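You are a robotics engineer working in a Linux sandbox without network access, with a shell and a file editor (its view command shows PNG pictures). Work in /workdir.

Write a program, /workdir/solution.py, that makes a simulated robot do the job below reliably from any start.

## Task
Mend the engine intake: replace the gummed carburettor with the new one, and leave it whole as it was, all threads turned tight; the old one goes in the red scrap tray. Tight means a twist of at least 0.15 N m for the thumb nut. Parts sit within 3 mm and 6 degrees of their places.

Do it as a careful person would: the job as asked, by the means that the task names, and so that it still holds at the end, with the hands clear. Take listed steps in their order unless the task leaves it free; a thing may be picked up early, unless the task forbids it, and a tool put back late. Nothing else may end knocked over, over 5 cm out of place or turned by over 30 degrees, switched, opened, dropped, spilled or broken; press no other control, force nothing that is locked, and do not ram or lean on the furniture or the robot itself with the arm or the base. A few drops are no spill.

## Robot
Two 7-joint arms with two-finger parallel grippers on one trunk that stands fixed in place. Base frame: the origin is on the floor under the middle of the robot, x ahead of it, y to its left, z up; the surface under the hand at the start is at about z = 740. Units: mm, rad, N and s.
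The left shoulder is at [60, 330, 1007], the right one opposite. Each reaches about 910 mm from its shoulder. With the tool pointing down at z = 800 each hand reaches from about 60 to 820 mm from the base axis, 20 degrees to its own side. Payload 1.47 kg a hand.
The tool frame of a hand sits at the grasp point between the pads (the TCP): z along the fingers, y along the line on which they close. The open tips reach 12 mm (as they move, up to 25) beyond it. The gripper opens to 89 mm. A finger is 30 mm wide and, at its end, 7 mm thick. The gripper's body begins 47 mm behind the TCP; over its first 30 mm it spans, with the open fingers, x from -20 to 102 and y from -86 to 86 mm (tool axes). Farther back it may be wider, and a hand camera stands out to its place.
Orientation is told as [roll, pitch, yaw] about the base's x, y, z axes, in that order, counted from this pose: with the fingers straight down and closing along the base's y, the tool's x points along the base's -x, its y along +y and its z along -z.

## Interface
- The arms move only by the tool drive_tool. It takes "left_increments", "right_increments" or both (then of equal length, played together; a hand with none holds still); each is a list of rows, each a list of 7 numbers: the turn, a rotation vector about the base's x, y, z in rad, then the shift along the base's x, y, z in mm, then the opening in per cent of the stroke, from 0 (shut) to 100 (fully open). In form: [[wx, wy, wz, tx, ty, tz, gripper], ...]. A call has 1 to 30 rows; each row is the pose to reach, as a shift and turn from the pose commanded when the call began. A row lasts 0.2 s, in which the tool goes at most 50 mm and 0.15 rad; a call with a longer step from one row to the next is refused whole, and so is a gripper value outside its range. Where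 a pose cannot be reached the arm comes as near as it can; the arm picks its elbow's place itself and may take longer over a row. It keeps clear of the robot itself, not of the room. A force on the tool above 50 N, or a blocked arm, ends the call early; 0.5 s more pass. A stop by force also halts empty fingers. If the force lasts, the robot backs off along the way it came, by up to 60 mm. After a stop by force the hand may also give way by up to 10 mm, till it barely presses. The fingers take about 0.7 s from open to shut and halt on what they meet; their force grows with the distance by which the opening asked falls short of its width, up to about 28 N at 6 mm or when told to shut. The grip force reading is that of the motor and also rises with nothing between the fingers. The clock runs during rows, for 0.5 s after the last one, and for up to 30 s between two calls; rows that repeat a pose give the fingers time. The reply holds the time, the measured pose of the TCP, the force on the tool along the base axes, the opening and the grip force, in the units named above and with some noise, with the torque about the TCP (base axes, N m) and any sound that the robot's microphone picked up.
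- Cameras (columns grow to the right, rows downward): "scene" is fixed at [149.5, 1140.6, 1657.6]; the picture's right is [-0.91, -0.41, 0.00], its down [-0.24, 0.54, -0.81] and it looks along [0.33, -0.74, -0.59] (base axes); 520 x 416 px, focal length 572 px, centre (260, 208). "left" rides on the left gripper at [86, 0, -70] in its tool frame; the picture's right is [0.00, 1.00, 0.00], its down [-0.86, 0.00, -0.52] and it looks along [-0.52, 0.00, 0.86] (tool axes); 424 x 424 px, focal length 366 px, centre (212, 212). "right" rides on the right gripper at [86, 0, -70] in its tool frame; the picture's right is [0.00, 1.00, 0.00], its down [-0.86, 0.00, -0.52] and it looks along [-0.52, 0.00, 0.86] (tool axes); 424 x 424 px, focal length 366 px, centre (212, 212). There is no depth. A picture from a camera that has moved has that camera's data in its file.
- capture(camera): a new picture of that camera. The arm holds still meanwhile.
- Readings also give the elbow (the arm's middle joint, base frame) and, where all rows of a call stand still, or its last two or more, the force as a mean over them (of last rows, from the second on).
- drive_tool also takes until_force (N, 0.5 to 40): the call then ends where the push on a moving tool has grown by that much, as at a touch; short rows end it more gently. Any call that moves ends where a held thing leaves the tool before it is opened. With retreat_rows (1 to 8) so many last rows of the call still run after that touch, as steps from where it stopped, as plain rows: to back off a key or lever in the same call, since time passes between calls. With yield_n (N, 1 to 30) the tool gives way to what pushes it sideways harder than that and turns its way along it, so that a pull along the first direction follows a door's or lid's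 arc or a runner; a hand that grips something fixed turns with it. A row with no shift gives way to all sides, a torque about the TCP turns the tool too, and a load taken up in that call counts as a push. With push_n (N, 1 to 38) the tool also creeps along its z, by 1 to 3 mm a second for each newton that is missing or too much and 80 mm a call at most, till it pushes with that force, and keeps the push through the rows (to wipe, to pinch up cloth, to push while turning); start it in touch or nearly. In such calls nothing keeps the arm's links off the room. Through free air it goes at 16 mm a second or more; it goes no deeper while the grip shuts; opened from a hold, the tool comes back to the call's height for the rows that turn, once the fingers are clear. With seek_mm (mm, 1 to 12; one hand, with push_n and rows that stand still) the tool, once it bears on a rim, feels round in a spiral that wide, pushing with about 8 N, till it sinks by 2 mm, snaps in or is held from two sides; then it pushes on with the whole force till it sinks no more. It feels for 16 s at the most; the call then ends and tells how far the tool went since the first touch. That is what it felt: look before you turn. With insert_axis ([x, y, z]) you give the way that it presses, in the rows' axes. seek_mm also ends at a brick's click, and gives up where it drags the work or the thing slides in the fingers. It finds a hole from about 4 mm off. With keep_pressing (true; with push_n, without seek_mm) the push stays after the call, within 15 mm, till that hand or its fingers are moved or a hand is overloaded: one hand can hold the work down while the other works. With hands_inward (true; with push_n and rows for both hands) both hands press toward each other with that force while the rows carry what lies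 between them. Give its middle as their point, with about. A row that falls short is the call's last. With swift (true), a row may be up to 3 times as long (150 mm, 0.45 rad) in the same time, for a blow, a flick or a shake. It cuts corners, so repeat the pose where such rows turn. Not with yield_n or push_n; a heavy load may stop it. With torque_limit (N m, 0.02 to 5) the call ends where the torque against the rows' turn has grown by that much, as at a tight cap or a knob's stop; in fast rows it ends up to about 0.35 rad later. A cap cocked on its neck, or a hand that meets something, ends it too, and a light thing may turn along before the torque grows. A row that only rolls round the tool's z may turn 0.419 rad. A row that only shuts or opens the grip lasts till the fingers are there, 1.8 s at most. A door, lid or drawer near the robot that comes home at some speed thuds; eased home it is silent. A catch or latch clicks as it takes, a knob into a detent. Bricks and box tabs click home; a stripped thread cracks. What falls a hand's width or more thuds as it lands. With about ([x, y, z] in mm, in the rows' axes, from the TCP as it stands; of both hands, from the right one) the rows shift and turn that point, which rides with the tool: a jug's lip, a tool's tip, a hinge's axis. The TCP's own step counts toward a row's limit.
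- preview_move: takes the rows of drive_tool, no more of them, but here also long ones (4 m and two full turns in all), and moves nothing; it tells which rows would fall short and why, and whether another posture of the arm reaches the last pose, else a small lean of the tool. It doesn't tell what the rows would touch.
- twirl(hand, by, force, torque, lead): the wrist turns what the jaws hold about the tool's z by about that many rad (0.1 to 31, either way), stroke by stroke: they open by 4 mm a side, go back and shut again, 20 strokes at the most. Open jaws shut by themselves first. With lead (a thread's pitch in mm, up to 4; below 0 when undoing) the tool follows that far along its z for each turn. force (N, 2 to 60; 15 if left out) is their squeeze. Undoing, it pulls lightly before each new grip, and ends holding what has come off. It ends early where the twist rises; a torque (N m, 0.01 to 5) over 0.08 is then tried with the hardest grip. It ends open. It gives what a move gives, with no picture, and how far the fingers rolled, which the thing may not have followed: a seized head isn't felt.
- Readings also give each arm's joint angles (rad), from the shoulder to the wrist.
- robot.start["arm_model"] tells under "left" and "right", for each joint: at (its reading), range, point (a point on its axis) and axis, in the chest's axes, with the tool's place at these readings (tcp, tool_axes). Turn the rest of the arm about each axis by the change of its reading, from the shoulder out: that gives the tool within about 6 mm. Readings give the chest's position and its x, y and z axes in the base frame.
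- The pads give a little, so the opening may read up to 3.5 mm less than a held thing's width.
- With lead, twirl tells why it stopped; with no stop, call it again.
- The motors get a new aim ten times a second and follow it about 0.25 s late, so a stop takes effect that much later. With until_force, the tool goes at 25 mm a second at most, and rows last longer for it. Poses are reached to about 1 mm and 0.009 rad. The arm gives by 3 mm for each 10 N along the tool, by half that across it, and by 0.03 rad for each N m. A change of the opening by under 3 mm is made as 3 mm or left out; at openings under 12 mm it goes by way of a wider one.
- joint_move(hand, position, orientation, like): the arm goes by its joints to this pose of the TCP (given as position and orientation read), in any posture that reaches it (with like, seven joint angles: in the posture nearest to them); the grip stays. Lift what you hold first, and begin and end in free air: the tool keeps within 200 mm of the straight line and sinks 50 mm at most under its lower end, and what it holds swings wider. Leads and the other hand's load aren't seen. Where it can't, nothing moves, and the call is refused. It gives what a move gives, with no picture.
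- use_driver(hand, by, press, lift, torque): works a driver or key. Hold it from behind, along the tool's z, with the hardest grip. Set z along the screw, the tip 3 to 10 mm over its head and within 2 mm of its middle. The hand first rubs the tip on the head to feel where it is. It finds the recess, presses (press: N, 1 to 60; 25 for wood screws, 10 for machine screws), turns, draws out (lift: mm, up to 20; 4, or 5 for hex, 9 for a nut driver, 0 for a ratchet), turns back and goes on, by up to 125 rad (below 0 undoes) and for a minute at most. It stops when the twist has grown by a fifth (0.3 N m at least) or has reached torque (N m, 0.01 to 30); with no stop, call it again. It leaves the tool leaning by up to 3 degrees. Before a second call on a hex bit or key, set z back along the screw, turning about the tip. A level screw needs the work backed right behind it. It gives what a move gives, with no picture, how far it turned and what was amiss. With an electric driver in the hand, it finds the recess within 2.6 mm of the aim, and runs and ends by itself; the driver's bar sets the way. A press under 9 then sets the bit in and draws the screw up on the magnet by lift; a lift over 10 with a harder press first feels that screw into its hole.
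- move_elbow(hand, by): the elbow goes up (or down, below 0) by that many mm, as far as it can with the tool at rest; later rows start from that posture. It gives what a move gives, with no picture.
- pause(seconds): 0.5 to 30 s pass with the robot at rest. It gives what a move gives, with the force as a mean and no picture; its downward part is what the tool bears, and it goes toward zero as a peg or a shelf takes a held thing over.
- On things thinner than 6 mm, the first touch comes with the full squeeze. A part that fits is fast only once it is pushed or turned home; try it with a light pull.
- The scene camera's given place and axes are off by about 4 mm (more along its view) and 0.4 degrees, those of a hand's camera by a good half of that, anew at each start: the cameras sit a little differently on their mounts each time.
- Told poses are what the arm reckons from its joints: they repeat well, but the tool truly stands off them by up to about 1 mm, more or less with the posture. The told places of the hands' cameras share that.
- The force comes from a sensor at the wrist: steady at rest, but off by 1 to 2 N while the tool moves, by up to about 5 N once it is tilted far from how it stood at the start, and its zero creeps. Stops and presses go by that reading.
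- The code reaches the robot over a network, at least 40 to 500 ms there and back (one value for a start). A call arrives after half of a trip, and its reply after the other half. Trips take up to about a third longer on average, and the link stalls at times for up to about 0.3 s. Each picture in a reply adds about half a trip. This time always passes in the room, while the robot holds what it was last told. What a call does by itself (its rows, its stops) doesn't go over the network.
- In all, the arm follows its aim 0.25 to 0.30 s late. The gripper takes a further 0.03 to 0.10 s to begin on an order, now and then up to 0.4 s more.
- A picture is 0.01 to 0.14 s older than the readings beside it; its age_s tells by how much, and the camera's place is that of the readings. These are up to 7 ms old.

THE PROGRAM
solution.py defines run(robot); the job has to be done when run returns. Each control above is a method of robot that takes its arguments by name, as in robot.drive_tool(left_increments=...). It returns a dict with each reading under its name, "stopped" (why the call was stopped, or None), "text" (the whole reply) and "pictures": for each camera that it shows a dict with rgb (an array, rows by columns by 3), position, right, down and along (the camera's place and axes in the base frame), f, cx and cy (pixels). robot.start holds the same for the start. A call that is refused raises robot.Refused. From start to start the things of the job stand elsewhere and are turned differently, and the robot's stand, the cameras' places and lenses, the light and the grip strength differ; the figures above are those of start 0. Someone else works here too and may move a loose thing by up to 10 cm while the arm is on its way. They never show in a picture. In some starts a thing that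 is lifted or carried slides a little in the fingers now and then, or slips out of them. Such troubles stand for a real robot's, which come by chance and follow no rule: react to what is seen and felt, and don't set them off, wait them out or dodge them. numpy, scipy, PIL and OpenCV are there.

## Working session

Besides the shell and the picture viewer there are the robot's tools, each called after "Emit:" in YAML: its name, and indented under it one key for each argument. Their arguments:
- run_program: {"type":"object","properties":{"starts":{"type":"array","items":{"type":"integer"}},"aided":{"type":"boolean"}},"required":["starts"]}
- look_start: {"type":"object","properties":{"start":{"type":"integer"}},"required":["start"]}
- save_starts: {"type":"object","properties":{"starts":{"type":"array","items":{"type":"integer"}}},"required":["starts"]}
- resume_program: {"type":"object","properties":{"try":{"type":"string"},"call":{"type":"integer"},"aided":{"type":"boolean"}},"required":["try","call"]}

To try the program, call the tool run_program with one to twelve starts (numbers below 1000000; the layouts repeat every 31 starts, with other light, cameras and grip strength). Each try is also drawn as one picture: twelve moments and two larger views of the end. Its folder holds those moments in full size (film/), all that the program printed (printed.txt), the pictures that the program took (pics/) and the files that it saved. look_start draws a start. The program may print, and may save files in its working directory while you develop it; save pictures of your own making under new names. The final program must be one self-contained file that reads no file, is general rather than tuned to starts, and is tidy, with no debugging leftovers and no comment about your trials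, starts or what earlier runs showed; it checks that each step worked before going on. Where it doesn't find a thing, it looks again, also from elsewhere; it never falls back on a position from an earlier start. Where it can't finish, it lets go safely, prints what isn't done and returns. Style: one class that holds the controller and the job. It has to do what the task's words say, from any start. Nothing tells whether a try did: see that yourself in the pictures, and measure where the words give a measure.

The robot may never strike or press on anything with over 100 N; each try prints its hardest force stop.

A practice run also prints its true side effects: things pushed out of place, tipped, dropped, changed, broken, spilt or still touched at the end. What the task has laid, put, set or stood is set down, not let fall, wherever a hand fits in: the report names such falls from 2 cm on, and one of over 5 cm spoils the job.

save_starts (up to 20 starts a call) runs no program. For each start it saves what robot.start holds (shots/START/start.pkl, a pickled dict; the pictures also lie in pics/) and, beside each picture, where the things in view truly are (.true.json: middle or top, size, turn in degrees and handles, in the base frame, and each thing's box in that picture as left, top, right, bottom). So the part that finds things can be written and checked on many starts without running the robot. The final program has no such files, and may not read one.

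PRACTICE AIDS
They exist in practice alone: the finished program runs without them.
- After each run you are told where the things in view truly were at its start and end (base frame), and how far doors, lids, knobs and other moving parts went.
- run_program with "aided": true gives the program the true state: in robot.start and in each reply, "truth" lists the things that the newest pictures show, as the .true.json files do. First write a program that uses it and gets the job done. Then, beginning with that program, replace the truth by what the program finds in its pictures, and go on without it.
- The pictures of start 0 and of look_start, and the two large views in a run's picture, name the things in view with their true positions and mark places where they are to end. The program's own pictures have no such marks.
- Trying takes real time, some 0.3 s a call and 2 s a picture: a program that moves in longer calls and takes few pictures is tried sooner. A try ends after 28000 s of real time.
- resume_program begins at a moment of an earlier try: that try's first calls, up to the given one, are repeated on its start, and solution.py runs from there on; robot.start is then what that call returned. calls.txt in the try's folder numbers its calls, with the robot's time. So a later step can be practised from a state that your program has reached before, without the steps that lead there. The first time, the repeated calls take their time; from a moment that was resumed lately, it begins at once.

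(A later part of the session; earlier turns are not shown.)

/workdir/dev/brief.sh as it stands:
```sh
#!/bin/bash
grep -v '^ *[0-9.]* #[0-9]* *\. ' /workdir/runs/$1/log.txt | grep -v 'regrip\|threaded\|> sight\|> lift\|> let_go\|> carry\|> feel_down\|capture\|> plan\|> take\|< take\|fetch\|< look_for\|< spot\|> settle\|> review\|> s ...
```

Emit:
run_program:
  starts: [127,59,37,41,43,45,48,49,50,60]

```text
start 127: the program ran to its end; ended at 1145 s after 564 calls; force stops 0; side effects: none; picture: runs/034_start127/film.png
truly, at the start (base frame, mm): heat insulator middle [680.0, 270.0, 809.0], turned 90.0 degrees; new carburettor middle [872.0, 110.0, 765.0], turned 167.0 degrees; filter base middle [680.0, 270.0, 874.0], turned 90.0 degrees; air cleaner cover middle [680.0, 270.0, 891.0], turned 90.0 degrees; thumb nut middle [680.0, 243.0, 919.0], turned 90.0 degrees; thumb nut middle [680.0, 297.0, 919.0], turned 90.0 degrees; gummed carburettor middle [689.0, 270.0, 841.0], turned 90.0 degrees; red scrap tray top [607.0, -106.0, 744.0], turned 99.0 degrees; leaflet middle [424.0, 549.0, 873.0], turned 92.0 degrees
truly, at the end (base frame, mm): heat insulator middle [680.0, 270.0, 809.0], turned 90.0 degrees; new carburettor middle [689.0, 270.0, 841.0], turned 90.0 degrees; filter base middle [680.0, 270.0, 874.0], turned 90.0 degrees; air cleaner cover middle [681.0, 270.0, 890.0], turned 90.0 degrees; thumb nut middle [680.0, 243.0, 919.0], turned -146.0 degrees; thumb nut middle [680.0, 297.0, 919.0], turned 71.0 degrees; gummed carburettor middle [610.0, -106.0, 769.0], turned -82.0 degrees; red scrap tray top [607.0, -106.0, 744.0], turned 99.0 degrees; leaflet middle [424.0, 549.0, 873.0], turned 92.0 degrees
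Trouble: the gummed carburettor slipped out of the fingers.
Trouble: the gummed carburettor slipped out of the fingers.
The intake is mended.
t=1145 engine (679.8 270.5 909.5 y90.1 t0.0)

start 59: the program ran to its end; ended at 908 s after 418 calls; force stops 0; side effects: none; picture: runs/034_start59/film.png
truly, at the start (base frame, mm): heat insulator middle [620.0, -70.0, 809.0], turned -90.0 degrees; new carburettor middle [499.0, 97.0, 765.0], turned 31.0 degrees; filter base middle [620.0, -70.0, 874.0], turned -90.0 degrees; air cleaner cover middle [620.0, -70.0, 891.0], turned -90.0 degrees; thumb nut middle [620.0, -43.0, 919.0], turned -90.0 degrees; thumb nut middle [620.0, -97.0, 919.0], turned -90.0 degrees; gummed carburettor middle [611.0, -70.0, 841.0], turned -90.0 degrees; red scrap tray top [627.0, 282.0, 744.0], turned -69.0 degrees
truly, at the end (base frame, mm): heat insulator middle [620.0, -70.0, 809.0], turned -90.0 degrees; new carburettor middle [612.0, -70.0, 841.0], turned -90.0 degrees; filter base middle [620.0, -71.0, 874.0], turned -90.0 degrees; air cleaner cover middle [621.0, -71.0, 890.0], turned -90.0 degrees; thumb nut middle [620.0, -43.0, 919.0], turned 91.0 degrees; thumb nut middle [620.0, -97.0, 919.0], turned 91.0 degrees; gummed carburettor middle [634.0, 262.0, 769.0], turned 156.0 degrees; red scrap tray top [627.0, 282.0, 744.0], turned -69.0 degrees
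The intake is mended.
t=908 engine (620.0 -70.2 909.7 y89.9 t0.0)

start 37: the program ran to its end; ended at 764 s after 406 calls; force stops 0; side effects: none; picture: runs/034_start37/film.png
truly, at the start (base frame, mm): heat insulator middle [670.0, -120.0, 809.0], turned -90.0 degrees; new carburettor middle [565.0, -26.0, 765.0], turned 72.0 degrees; filter base middle [670.0, -120.0, 874.0], turned -90.0 degrees; air cleaner cover middle [670.0, -120.0, 891.0], turned -90.0 degrees; thumb nut middle [670.0, -93.0, 919.0], turned -90.0 degrees; thumb nut middle [670.0, -147.0, 919.0], turned -90.0 degrees; gummed carburettor middle [661.0, -120.0, 841.0], turned -90.0 degrees; red scrap tray top [549.0, 182.0, 744.0], turned -108.0 degrees; scrap tray middle [549.0, 182.0, 757.0], turned -108.0 degrees
truly, at the end (base frame, mm): heat insulator middle [670.0, -120.0, 809.0], turned -90.0 degrees; new carburettor middle [662.0, -120.0, 841.0], turned -90.0 degrees; filter base middle [670.0, -121.0, 874.0], turned -90.0 degrees; air cleaner cover middle [670.0, -120.0, 891.0], turned -90.0 degrees; thumb nut middle [670.0, -93.0, 919.0], turned 171.0 degrees; thumb nut middle [670.0, -147.0, 919.0], turned -172.0 degrees; gummed carburettor middle [544.0, 165.0, 769.0], turned 72.0 degrees; red scrap tray top [549.0, 182.0, 744.0], turned -108.0 degrees
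The intake is mended.
t=764 engine (670.2 -120.6 910.1 y90.2 t0.0)

start 41: the program ran to its end; ended at 429 s after 150 calls; force stops 0; side effects: none; picture: runs/034_start41/film.png
truly, at the start (base frame, mm): heat insulator middle [620.0, -170.0, 809.0], turned -90.0 degrees; new carburettor middle [723.0, -4.0, 765.0], turned 115.0 degrees; filter base middle [620.0, -170.0, 874.0], turned -90.0 degrees; air cleaner cover middle [620.0, -170.0, 891.0], turned -90.0 degrees; thumb nut middle [620.0, -143.0, 919.0], turned -90.0 degrees; thumb nut middle [620.0, -197.0, 919.0], turned -90.0 degrees; gummed carburettor middle [611.0, -170.0, 841.0], turned -90.0 degrees; red scrap tray top [517.0, 138.0, 744.0], turned -86.0 degrees; scrap tray middle [517.0, 138.0, 757.0], turned -86.0 degrees
truly, at the end (base frame, mm): heat insulator middle [620.0, -170.0, 809.0], turned -90.0 degrees; new carburettor middle [723.0, -4.0, 765.0], turned 115.0 degrees; filter base middle [620.0, -170.0, 874.0], turned -90.0 degrees; air cleaner cover middle [620.0, -170.0, 891.0], turned -90.0 degrees; thumb nut middle [620.0, -143.0, 919.0], turned -90.0 degrees; thumb nut middle [620.0, -197.0, 919.0], turned -90.0 degrees; gummed carburettor middle [611.0, -170.0, 841.0], turned -90.0 degrees; red scrap tray top [517.0, 138.0, 744.0], turned -86.0 degrees
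Giving up: the new carburettor is nowhere to be seen.
Not done: finding the new carburettor and the tray, taking the thumb nuts off, taking the air cleaner off, scrapping the gummed carburettor, fitting the new carburettor, fitting the air cleaner, tightening the first thumb nut, tightening the second thumb nut, the last look.
t=429 engine (620.5 -170.3 910.3 y89.9 t0.0)

start 43: the program ran to its end; ended at 794 s after 417 calls; force stops 0; side effects: none; picture: runs/034_start43/film.png
truly, at the start (base frame, mm): heat insulator middle [570.0, -120.0, 809.0], turned -90.0 degrees; new carburettor middle [641.0, 26.0, 765.0], turned 29.0 degrees; filter base middle [570.0, -120.0, 874.0], turned -90.0 degrees; air cleaner cover middle [570.0, -120.0, 891.0], turned -90.0 degrees; thumb nut middle [570.0, -93.0, 919.0], turned -90.0 degrees; thumb nut middle [570.0, -147.0, 919.0], turned -90.0 degrees; gummed carburettor middle [561.0, -120.0, 841.0], turned -90.0 degrees; red scrap tray top [638.0, 269.0, 744.0], turned -126.0 degrees
truly, at the end (base frame, mm): heat insulator middle [570.0, -120.0, 809.0], turned -90.0 degrees; new carburettor middle [562.0, -120.0, 841.0], turned -90.0 degrees; filter base middle [571.0, -121.0, 874.0], turned -90.0 degrees; air cleaner cover middle [571.0, -120.0, 890.0], turned -90.0 degrees; thumb nut middle [570.0, -93.0, 919.0], turned 101.0 degrees; thumb nut middle [570.0, -147.0, 919.0], turned 103.0 degrees; gummed carburettor middle [625.0, 254.0, 769.0], turned -36.0 degrees; red scrap tray top [638.0, 269.0, 744.0], turned -126.0 degrees
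The intake is mended.
t=794 engine (570.2 -121.1 910.1 y89.8 t0.0)

start 45: the program ran to its end; ended at 856 s after 424 calls; force stops 0; side effects: none; picture: runs/034_start45/film.png
truly, at the start (base frame, mm): heat insulator middle [570.0, -120.0, 809.0], turned -90.0 degrees; new carburettor middle [640.0, 40.0, 765.0], turned -83.0 degrees; filter base middle [570.0, -120.0, 874.0], turned -90.0 degrees; air cleaner cover middle [570.0, -120.0, 891.0], turned -90.0 degrees; thumb nut middle [570.0, -93.0, 919.0], turned -90.0 degrees; thumb nut middle [570.0, -147.0, 919.0], turned -90.0 degrees; gummed carburettor middle [561.0, -120.0, 841.0], turned -90.0 degrees; red scrap tray top [432.0, 254.0, 744.0], turned -63.0 degrees; scrap tray middle [432.0, 254.0, 757.0], turned -63.0 degrees
truly, at the end (base frame, mm): heat insulator middle [570.0, -120.0, 809.0], turned -90.0 degrees; new carburettor middle [562.0, -120.0, 841.0], turned -90.0 degrees; filter base middle [570.0, -120.0, 874.0], turned -90.0 degrees; air cleaner cover middle [571.0, -120.0, 890.0], turned -90.0 degrees; thumb nut middle [570.0, -93.0, 919.0], turned 100.0 degrees; thumb nut middle [570.0, -147.0, 919.0], turned 115.0 degrees; gummed carburettor middle [430.0, 253.0, 769.0], turned 116.0 degrees; red scrap tray top [432.0, 254.0, 744.0], turned -63.0 degrees; scrap tray middle [432.0, 254.0, 757.0], turned -63.0 degrees
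The intake is mended.
t=856 engine (569.7 -120.1 909.6 y90.1 t0.0)

start 48: the program ran to its end; ended at 784 s after 432 calls; force stops 0; side effects: none; picture: runs/034_start48/film.png
truly, at the start (base frame, mm): heat insulator middle [570.0, -20.0, 809.0], turned -90.0 degrees; new carburettor middle [512.0, 127.0, 765.0], turned 67.0 degrees; filter base middle [570.0, -20.0, 874.0], turned -90.0 degrees; air cleaner cover middle [570.0, -20.0, 891.0], turned -90.0 degrees; thumb nut middle [570.0, 7.0, 919.0], turned -90.0 degrees; thumb nut middle [570.0, -47.0, 919.0], turned -90.0 degrees; gummed carburettor middle [561.0, -20.0, 841.0], turned -90.0 degrees; red scrap tray top [495.0, 355.0, 744.0], turned -123.0 degrees
truly, at the end (base frame, mm): heat insulator middle [570.0, -20.0, 809.0], turned -90.0 degrees; new carburettor middle [562.0, -20.0, 841.0], turned -90.0 degrees; filter base middle [570.0, -20.0, 874.0], turned -90.0 degrees; air cleaner cover middle [571.0, -20.0, 890.0], turned -90.0 degrees; thumb nut middle [570.0, 7.0, 918.0], turned -130.0 degrees; thumb nut middle [570.0, -47.0, 918.0], turned 42.0 degrees; gummed carburettor middle [494.0, 353.0, 769.0], turned -124.0 degrees; red scrap tray top [495.0, 355.0, 744.0], turned -123.0 degrees; scrap tray middle [495.0, 355.0, 757.0], turned -123.0 degrees
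The intake is mended.
t=784 engine (569.9 -21.2 908.7 y90.1 t0.0)

start 49: the program ran to its end; ended at 973 s after 523 calls; force stops 0; side effects: none; picture: runs/034_start49/film.png
truly, at the start (base frame, mm): heat insulator middle [570.0, -20.0, 809.0], turned -90.0 degrees; new carburettor middle [535.0, 108.0, 765.0], turned 73.0 degrees; filter base middle [570.0, -20.0, 874.0], turned -90.0 degrees; air cleaner cover middle [570.0, -20.0, 891.0], turned -90.0 degrees; thumb nut middle [570.0, 7.0, 919.0], turned -90.0 degrees; thumb nut middle [570.0, -47.0, 919.0], turned -90.0 degrees; gummed carburettor middle [561.0, -20.0, 841.0], turned -90.0 degrees; red scrap tray top [510.0, 265.0, 744.0], turned -94.0 degrees; scrap tray middle [510.0, 265.0, 757.0], turned -94.0 degrees
truly, at the end (base frame, mm): heat insulator middle [570.0, -21.0, 809.0], turned -90.0 degrees; new carburettor middle [562.0, -20.0, 841.0], turned -90.0 degrees; filter base middle [570.0, -20.0, 874.0], turned -90.0 degrees; air cleaner cover middle [570.0, -20.0, 891.0], turned -90.0 degrees; thumb nut middle [570.0, -47.0, 919.0], turned -177.0 degrees; gummed carburettor middle [509.0, 246.0, 769.0], turned -50.0 degrees; red scrap tray top [510.0, 265.0, 744.0], turned -94.0 degrees
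The intake is mended.
t=973 engine (570.2 -21.1 909.1 y90.2 t0.0)

start 50: the program ran to its end; ended at 746 s after 410 calls; force stops 0; side effects: none; picture: runs/034_start50/film.png
truly, at the start (base frame, mm): heat insulator middle [570.0, 80.0, 809.0], turned -90.0 degrees; new carburettor middle [597.0, 258.0, 765.0], turned 53.0 degrees; filter base middle [570.0, 80.0, 874.0], turned -90.0 degrees; air cleaner cover middle [570.0, 80.0, 891.0], turned -90.0 degrees; thumb nut middle [570.0, 107.0, 919.0], turned -90.0 degrees; thumb nut middle [570.0, 53.0, 919.0], turned -90.0 degrees; gummed carburettor middle [561.0, 80.0, 841.0], turned -90.0 degrees; red scrap tray top [592.0, 453.0, 744.0], turned -109.0 degrees
truly, at the end (base frame, mm): heat insulator middle [570.0, 80.0, 809.0], turned -90.0 degrees; new carburettor middle [562.0, 80.0, 841.0], turned -90.0 degrees; filter base middle [570.0, 80.0, 874.0], turned -90.0 degrees; air cleaner cover middle [570.0, 80.0, 891.0], turned -90.0 degrees; thumb nut middle [570.0, 107.0, 919.0], turned 132.0 degrees; thumb nut middle [570.0, 53.0, 919.0], turned 158.0 degrees; gummed carburettor middle [589.0, 453.0, 769.0], turned -109.0 degrees; red scrap tray top [592.0, 453.0, 744.0], turned -109.0 degrees
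The intake is mended.
t=746 engine (569.3 80.4 909.0 y90.2 t0.0)

start 60: the program ran to its end; ended at 1801 s after 801 calls; force stops 0; side effects: none; picture: runs/034_start60/film.png
truly, at the start (base frame, mm): heat insulator middle [670.0, -120.0, 809.0], turned -90.0 degrees; new carburettor middle [806.0, -20.0, 765.0], turned 43.0 degrees; filter base middle [670.0, -120.0, 874.0], turned -90.0 degrees; air cleaner cover middle [670.0, -120.0, 891.0], turned -90.0 degrees; thumb nut middle [670.0, -93.0, 919.0], turned -90.0 degrees; thumb nut middle [670.0, -147.0, 919.0], turned -90.0 degrees; gummed carburettor middle [661.0, -120.0, 841.0], turned -90.0 degrees; red scrap tray top [711.0, 158.0, 744.0], turned -77.0 degrees
truly, at the end (base frame, mm): heat insulator middle [670.0, -120.0, 809.0], turned -90.0 degrees; new carburettor middle [662.0, -120.0, 841.0], turned -90.0 degrees; filter base middle [670.0, -121.0, 874.0], turned -90.0 degrees; air cleaner cover middle [671.0, -120.0, 890.0], turned -90.0 degrees; thumb nut middle [670.0, -93.0, 919.0], turned 118.0 degrees; thumb nut middle [670.0, -147.0, 919.0], turned 97.0 degrees; gummed carburettor middle [715.0, 154.0, 769.0], turned -77.0 degrees; red scrap tray top [711.0, 158.0, 744.0], turned -77.0 degrees
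Trouble: the new carburettor is never where it was seen.
Trouble: the new carburettor is never where it was seen.
Trouble: the new carburettor is never where it was seen.
Trouble: the new carburettor is never where it was seen.
Trouble: the new carburettor is never where it was seen.
Trouble: the new carburettor is never where it was seen.
Trouble: the new carburettor is never where it was seen.
Trouble: the new carburettor is never where it was seen.
The intake is mended.
t=1800 engine (670.1 -120.1 909.9 y90.1 t0.0)
```

```bash
cd /workdir && dev/brief.sh 034_start41 | head -60; ls runs/034_start41 runs/034_start41/pics
```

```text
   0.0 #0 > find_engine
   0.0 #0   ~ find_resting (622.4 -166.6 910.0 y89.7 t0.0) 0.58 5.3s
   0.0 #0  > measure_engine (622.4 -166.6 910.0 y89.7 t0.0)
  12.1 #5    ~ find_resting (621.7 -168.7 908.4 y89.7 t0.0) 0.75 0.6s
  16.2 #9    ~ find_resting (621.5 -168.9 908.4 y89.7 t0.0) 0.75 0.7s
  23.2 #14    ~ find_resting (621.7 -171.6 908.1 y90.1 t0.0) 0.77 0.7s
  30.2 #19    ~ find_resting (619.5 -171.4 908.0 y89.9 t0.0) 0.74 0.9s
  30.2 #19   > touch_nut right (620.5 -170.1 908.4 y89.7 t0.0)
  41.0 #24   < touch_nut 928.34
  41.0 #24   > note_engine (620.5 -170.3 910.3 y89.9 t0.0)
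  41.0 #24  < measure_engine True
  41.0 #24 > find_loose_things
  41.0 #24   ~ cand new carb (981.7 -29.1 790.1 y-126.3 t0.0)0.28/0 (302.3 493.8 790.1 y34.4 t0.0)0.26/0 (297.4 541.1 790.4 y28.7 t0.0)0.26/0 (302.2 490.8 790.2 y33.3 t0.
  41.0 #24   ~ cand new carb (722.4 -9.3 789.7 y-66.3 t0.0)0.42/0 (721.0 -9.1 790.7 y-64.3 t0.0)0.38/0 (722.4 -9.0 790.0 y114.3 t0.0)0.38/0 (722.7 -10.2 788.9 y-74.6 t0.0
  41.0 #24   ~ cand new carb (677.0 -391.9 795.9 y-66.4 t0.0)0.25/0 (619.0 -113.4 796.1 y93.9 t0.0)0.24/0 (623.1 -113.9 796.0 y-143.1 t0.0)0.23/0 (607.4 -115.6 796.3 y149
  41.0 #24   > look_for new carb (722.4 -9.3 789.7 y-66.3 t0.0)
  80.7 #29     ~ cand new carb (715.9 -7.5 790.0 y-65.5 t0.0)0.45/0 (715.9 -7.4 790.1 y114.3 t0.0)0.39/0 (715.0 -7.3 791.0 y74.3 t0.0)0.26/0 (717.3 -7.7 788.4 y98.7 t0.0)
  80.7 #29    < sight False None 
  80.7 #29  > search new carb
  92.2 #34    ~ cand new carb (632.1 -216.9 797.7 y82.0 t0.0)0.25/0 (638.9 -238.2 796.3 y68.9 t0.0)0.22/0 (643.2 -210.9 796.0 y52.0 t0.0)0.22/0 (639.2 -231.8 795.6 y109.2
  92.2 #34   > look_at_scene
 103.4 #36   < look_at_scene view
 103.4 #36    ~ cand new carb (981.6 -29.1 790.1 y-126.2 t0.0)0.27/0 (723.4 -23.1 790.2 y60.4 t0.0)0.25/0 (305.4 545.4 790.0 y140.5 t0.0)0.25/0 (307.2 547.9 790.1 y141.4 
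 116.6 #40    ~ cand new carb (717.5 -7.7 789.8 y114.6 t0.0)0.42/0 (725.7 -5.8 789.7 y97.3 t0.0)0.26/0 (716.1 -8.4 791.3 y69.8 t0.0)0.25/0 (726.4 -1.5 788.3 y-43.6 t0.0)0
 128.2 #44    ~ cand new carb (563.2 -186.8 790.0 y-101.4 t0.0)0.22/0 (565.1 -172.8 790.6 y-103.3 t0.0)0.19/0 (567.7 -171.6 790.9 y-119.6 t0.0)0.17/0 6.7s
 140.0 #48    ~ cand new carb (749.4 -601.5 791.2 y-56.2 t0.0)0.23/0 (698.4 -412.0 789.8 y-93.7 t0.0)0.21/0 (694.7 -395.0 789.7 y-86.8 t0.0)0.19/0 (765.2 -613.2 791.5 y-5
 149.0 #52    ~ cand new carb (580.5 -215.9 790.7 y-116.8 t0.0)0.13/0 (590.4 -231.6 789.9 y32.2 t0.0)0.13/0 (579.2 -222.9 790.3 y-127.6 t0.0)0.12/0 (573.6 -221.8 790.5 y-
 162.9 #57    ~ cand new carb (716.3 -12.8 790.8 y-65.2 t0.0)0.47/0 (716.3 -12.7 790.8 y-65.2 t0.0)0.47/0 (716.3 -12.7 790.8 y115.1 t0.0)0.40/0 (713.5 -12.7 791.8 y-58.4 
 174.8 #61    ~ cand new carb (487.0 459.3 789.9 y-45.8 t0.0)0.12/0 (514.9 457.6 790.3 y39.0 t0.0)0.12/0 (467.5 456.5 790.2 y39.0 t0.0)0.11/0 (525.9 456.9 790.4 y37.5 t0.
 185.7 #65    ~ cand new carb (369.2 495.6 789.6 y-11.0 t0.0)0.13/0 (339.5 494.9 790.1 y-2.6 t0.0)0.12/0 (375.5 496.5 789.7 y2.6 t0.0)0.12/0 (328.7 496.4 789.2 y-15.0 t0.
 197.0 #69    ~ cand new carb (843.3 499.7 790.1 y-16.2 t0.0)0.12/0 (781.9 500.9 789.9 y-10.2 t0.0)0.11/0 (823.0 501.9 790.3 y-5.9 t0.0)0.10/0 (811.3 501.4 790.0 y-9.6 t0
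 212.4 #74    ~ cand new carb (637.7 -219.7 794.3 y74.1 t0.0)0.24/0 (639.5 -232.3 795.0 y56.9 t0.0)0.24/0 (639.2 -235.3 796.6 y118.0 t0.0)0.24/0 (636.2 -235.1 795.6 y101.
 225.9 #78    ~ cand new carb (715.6 -8.1 793.3 y115.0 t0.0)0.57/0 (636.1 -107.5 795.0 y51.6 t0.0)0.29/0 (631.9 -115.3 795.5 y74.2 t0.0)0.29/0 (711.9 -5.2 795.9 y83.9 t0.
 236.0 #82    ~ cand new carb (652.6 -167.3 796.3 y111.8 t0.0)0.22/0 (656.9 -177.2 795.9 y71.5 t0.0)0.22/0 (656.8 -154.1 796.4 y68.5 t0.0)0.21/0 (656.7 -189.1 794.8 y89.5
 247.6 #86    ~ cand new carb (716.0 -10.8 795.0 y-66.1 t0.0)0.47/0 (716.0 -10.8 795.0 y-66.1 t0.0)0.47/0 (603.5 -234.0 796.8 y-118.5 t0.0)0.25/0 (665.7 -179.8 795.9 y109
 247.6 #86  < search False
 247.6 #86  > search new carb
 256.7 #90    ~ cand new carb (638.8 -216.0 795.9 y58.9 t0.0)0.25/0 (638.4 -237.1 796.2 y120.1 t0.0)0.24/0 (633.6 -236.8 795.5 y90.9 t0.0)0.22/0 (632.8 -223.6 796.1 y75.8
 256.7 #90   > look_at_scene
 267.1 #92   < look_at_scene view
 267.1 #92    ~ cand new carb (983.9 -14.9 790.6 y75.9 t0.0)0.30/0 (981.5 -29.3 790.1 y-126.5 t0.0)0.27/0 (729.9 -13.2 790.3 y178.9 t0.0)0.26/0 (300.6 545.6 790.0 y137.5 
 279.7 #96    ~ cand new carb (717.6 -7.6 789.9 y114.7 t0.0)0.40/0 (717.7 -9.5 790.3 y70.3 t0.0)0.23/0 (645.0 -110.4 790.2 y113.9 t0.0)0.22/0 (711.4 -0.1 789.1 y-152.8 t0
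 279.7 #96    > look_for new carb (717.6 -7.6 789.9 y114.7 t0.0)
 290.9 #100      ~ cand new carb (715.7 -7.5 790.2 y-65.5 t0.0)0.42/0 (715.8 -7.4 790.2 y114.3 t0.0)0.38/0 (715.5 -7.3 790.4 y82.4 t0.0)0.29/0 (716.3 -7.6 789.3 y-149.8 t
 290.9 #100     < sight False None 
 298.8 #105    ~ cand new carb (563.1 -187.2 790.4 y-105.1 t0.0)0.22/0 (565.9 -171.4 790.9 y-105.8 t0.0)0.18/0 6.8s
 310.8 #109    ~ cand new carb (709.3 -406.4 789.9 y-65.5 t0.0)0.23/0 (749.1 -602.7 790.5 y-57.7 t0.0)0.23/0 (761.9 -614.4 792.5 y-67.4 t0.0)0.23/0 (703.5 -408.1 789.6 y-
 319.5 #113    ~ cand new carb (576.5 -215.7 789.9 y-99.9 t0.0)0.13/0 (578.1 -221.8 789.9 y-123.0 t0.0)0.12/0 (278.5 -287.7 790.2 y111.0 t0.0)0.11/0 (279.3 -278.8 790.2 y
 333.6 #118    ~ cand new carb (715.9 -13.0 790.7 y-65.4 t0.0)0.45/0 (716.0 -13.0 790.7 y-65.4 t0.0)0.45/0 (716.0 -13.4 790.5 y-65.2 t0.0)0.44/0 (716.1 -13.0 790.6 y115.2
 346.0 #122    ~ cand new carb (541.9 456.5 790.4 y33.9 t0.0)0.11/0 (526.2 456.2 790.6 y37.9 t0.0)0.11/0 (397.0 455.6 790.3 y42.0 t0.0)0.11/0 (505.6 454.3 790.7 y32.1 t0.
 355.6 #126    ~ cand new carb (340.4 494.1 790.1 y-0.7 t0.0)0.12/0 (324.0 489.2 789.6 y-38.6 t0.0)0.12/0 (369.2 495.3 789.6 y-11.0 t0.0)0.12/0 (328.8 495.4 789.5 y-16.3 
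 366.2 #130    ~ cand new carb (835.5 492.6 790.3 y-12.1 t0.0)0.11/0 (791.9 501.0 789.9 y-11.0 t0.0)0.11/0 (779.7 500.8 789.7 y-10.7 t0.0)0.11/0 (804.2 502.2 790.0 y-5.7 
 381.6 #135    ~ cand new carb (632.6 -221.8 796.3 y76.4 t0.0)0.25/0 (633.4 -237.1 796.3 y91.2 t0.0)0.23/0 (642.5 -228.6 795.9 y60.2 t0.0)0.23/0 (644.8 -214.9 794.0 y49.6
 394.6 #139    ~ cand new carb (715.9 -7.9 793.3 y114.6 t0.0)0.53/0 (718.7 -7.0 796.3 y114.2 t0.0)0.37/0 (634.0 -106.9 795.8 y56.4 t0.0)0.27/0 (712.8 -6.7 795.7 y85.4 t0.
 405.3 #143    ~ cand new carb (580.9 -144.1 795.6 y-130.8 t0.0)0.23/0 (657.2 -181.1 795.8 y71.5 t0.0)0.21/0 (657.1 -193.4 793.6 y72.1 t0.0)0.21/0 (662.2 -169.6 796.6 y61
 417.4 #147    ~ cand new carb (715.6 -10.7 794.7 y-66.0 t0.0)0.47/0 (716.7 -12.3 796.3 y-57.7 t0.0)0.27/0 (604.4 -233.8 796.4 y-121.3 t0.0)0.27/0 (616.0 -248.2 796.1 y21
 417.4 #147  < search False
 417.4 #147  !! find_loose_things the new carb is nowhere to be seen
 417.4 #147 > withdraw
runs/034_start41:
calls.txt
film
film.png
log.txt
pics
printed.txt
solution.py
state_0.pkl
state_24.pkl

runs/034_start41/pics:
000_left.json
000_left.png
000_right.json
000_right.png
000_scene.json
000_scene.png
006_right.json
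006_right.png
011_right.json
011_right.png
017_right.json
017_right.png
023_right.json
023_right.png
037_right.json
037_right.png
044_right.json
044_right.png
047_scene.json
047_scene.png
052_right.json
052_right.png
057_right.json
057_right.png
062_right.json
062_right.png
067_right.json
067_right.png
073_left.json
073_left.png
078_left.json
078_left.png
083_left.json
083_left.png
088_left.json
088_left.png
094_right.json
094_right.png
099_right.json
099_right.png
104_right.json
104_right.png
108_right.json
108_right.png
113_right.json
113_right.png
115_scene.json
115_scene.png
119_right.json
119_right.png
124_right.json
124_right.png
129_right.json
129_right.png
134_right.json
134_right.png
138_right.json
138_right.png
144_left.json
144_left.png
149_left.json
149_left.png
153_left.json
153_left.png
158_left.json
158_left.png
163_right.json
163_right.png
168_right.json
168_right.png
172_right.json
172_right.png
177_right.json
177_right.png
```

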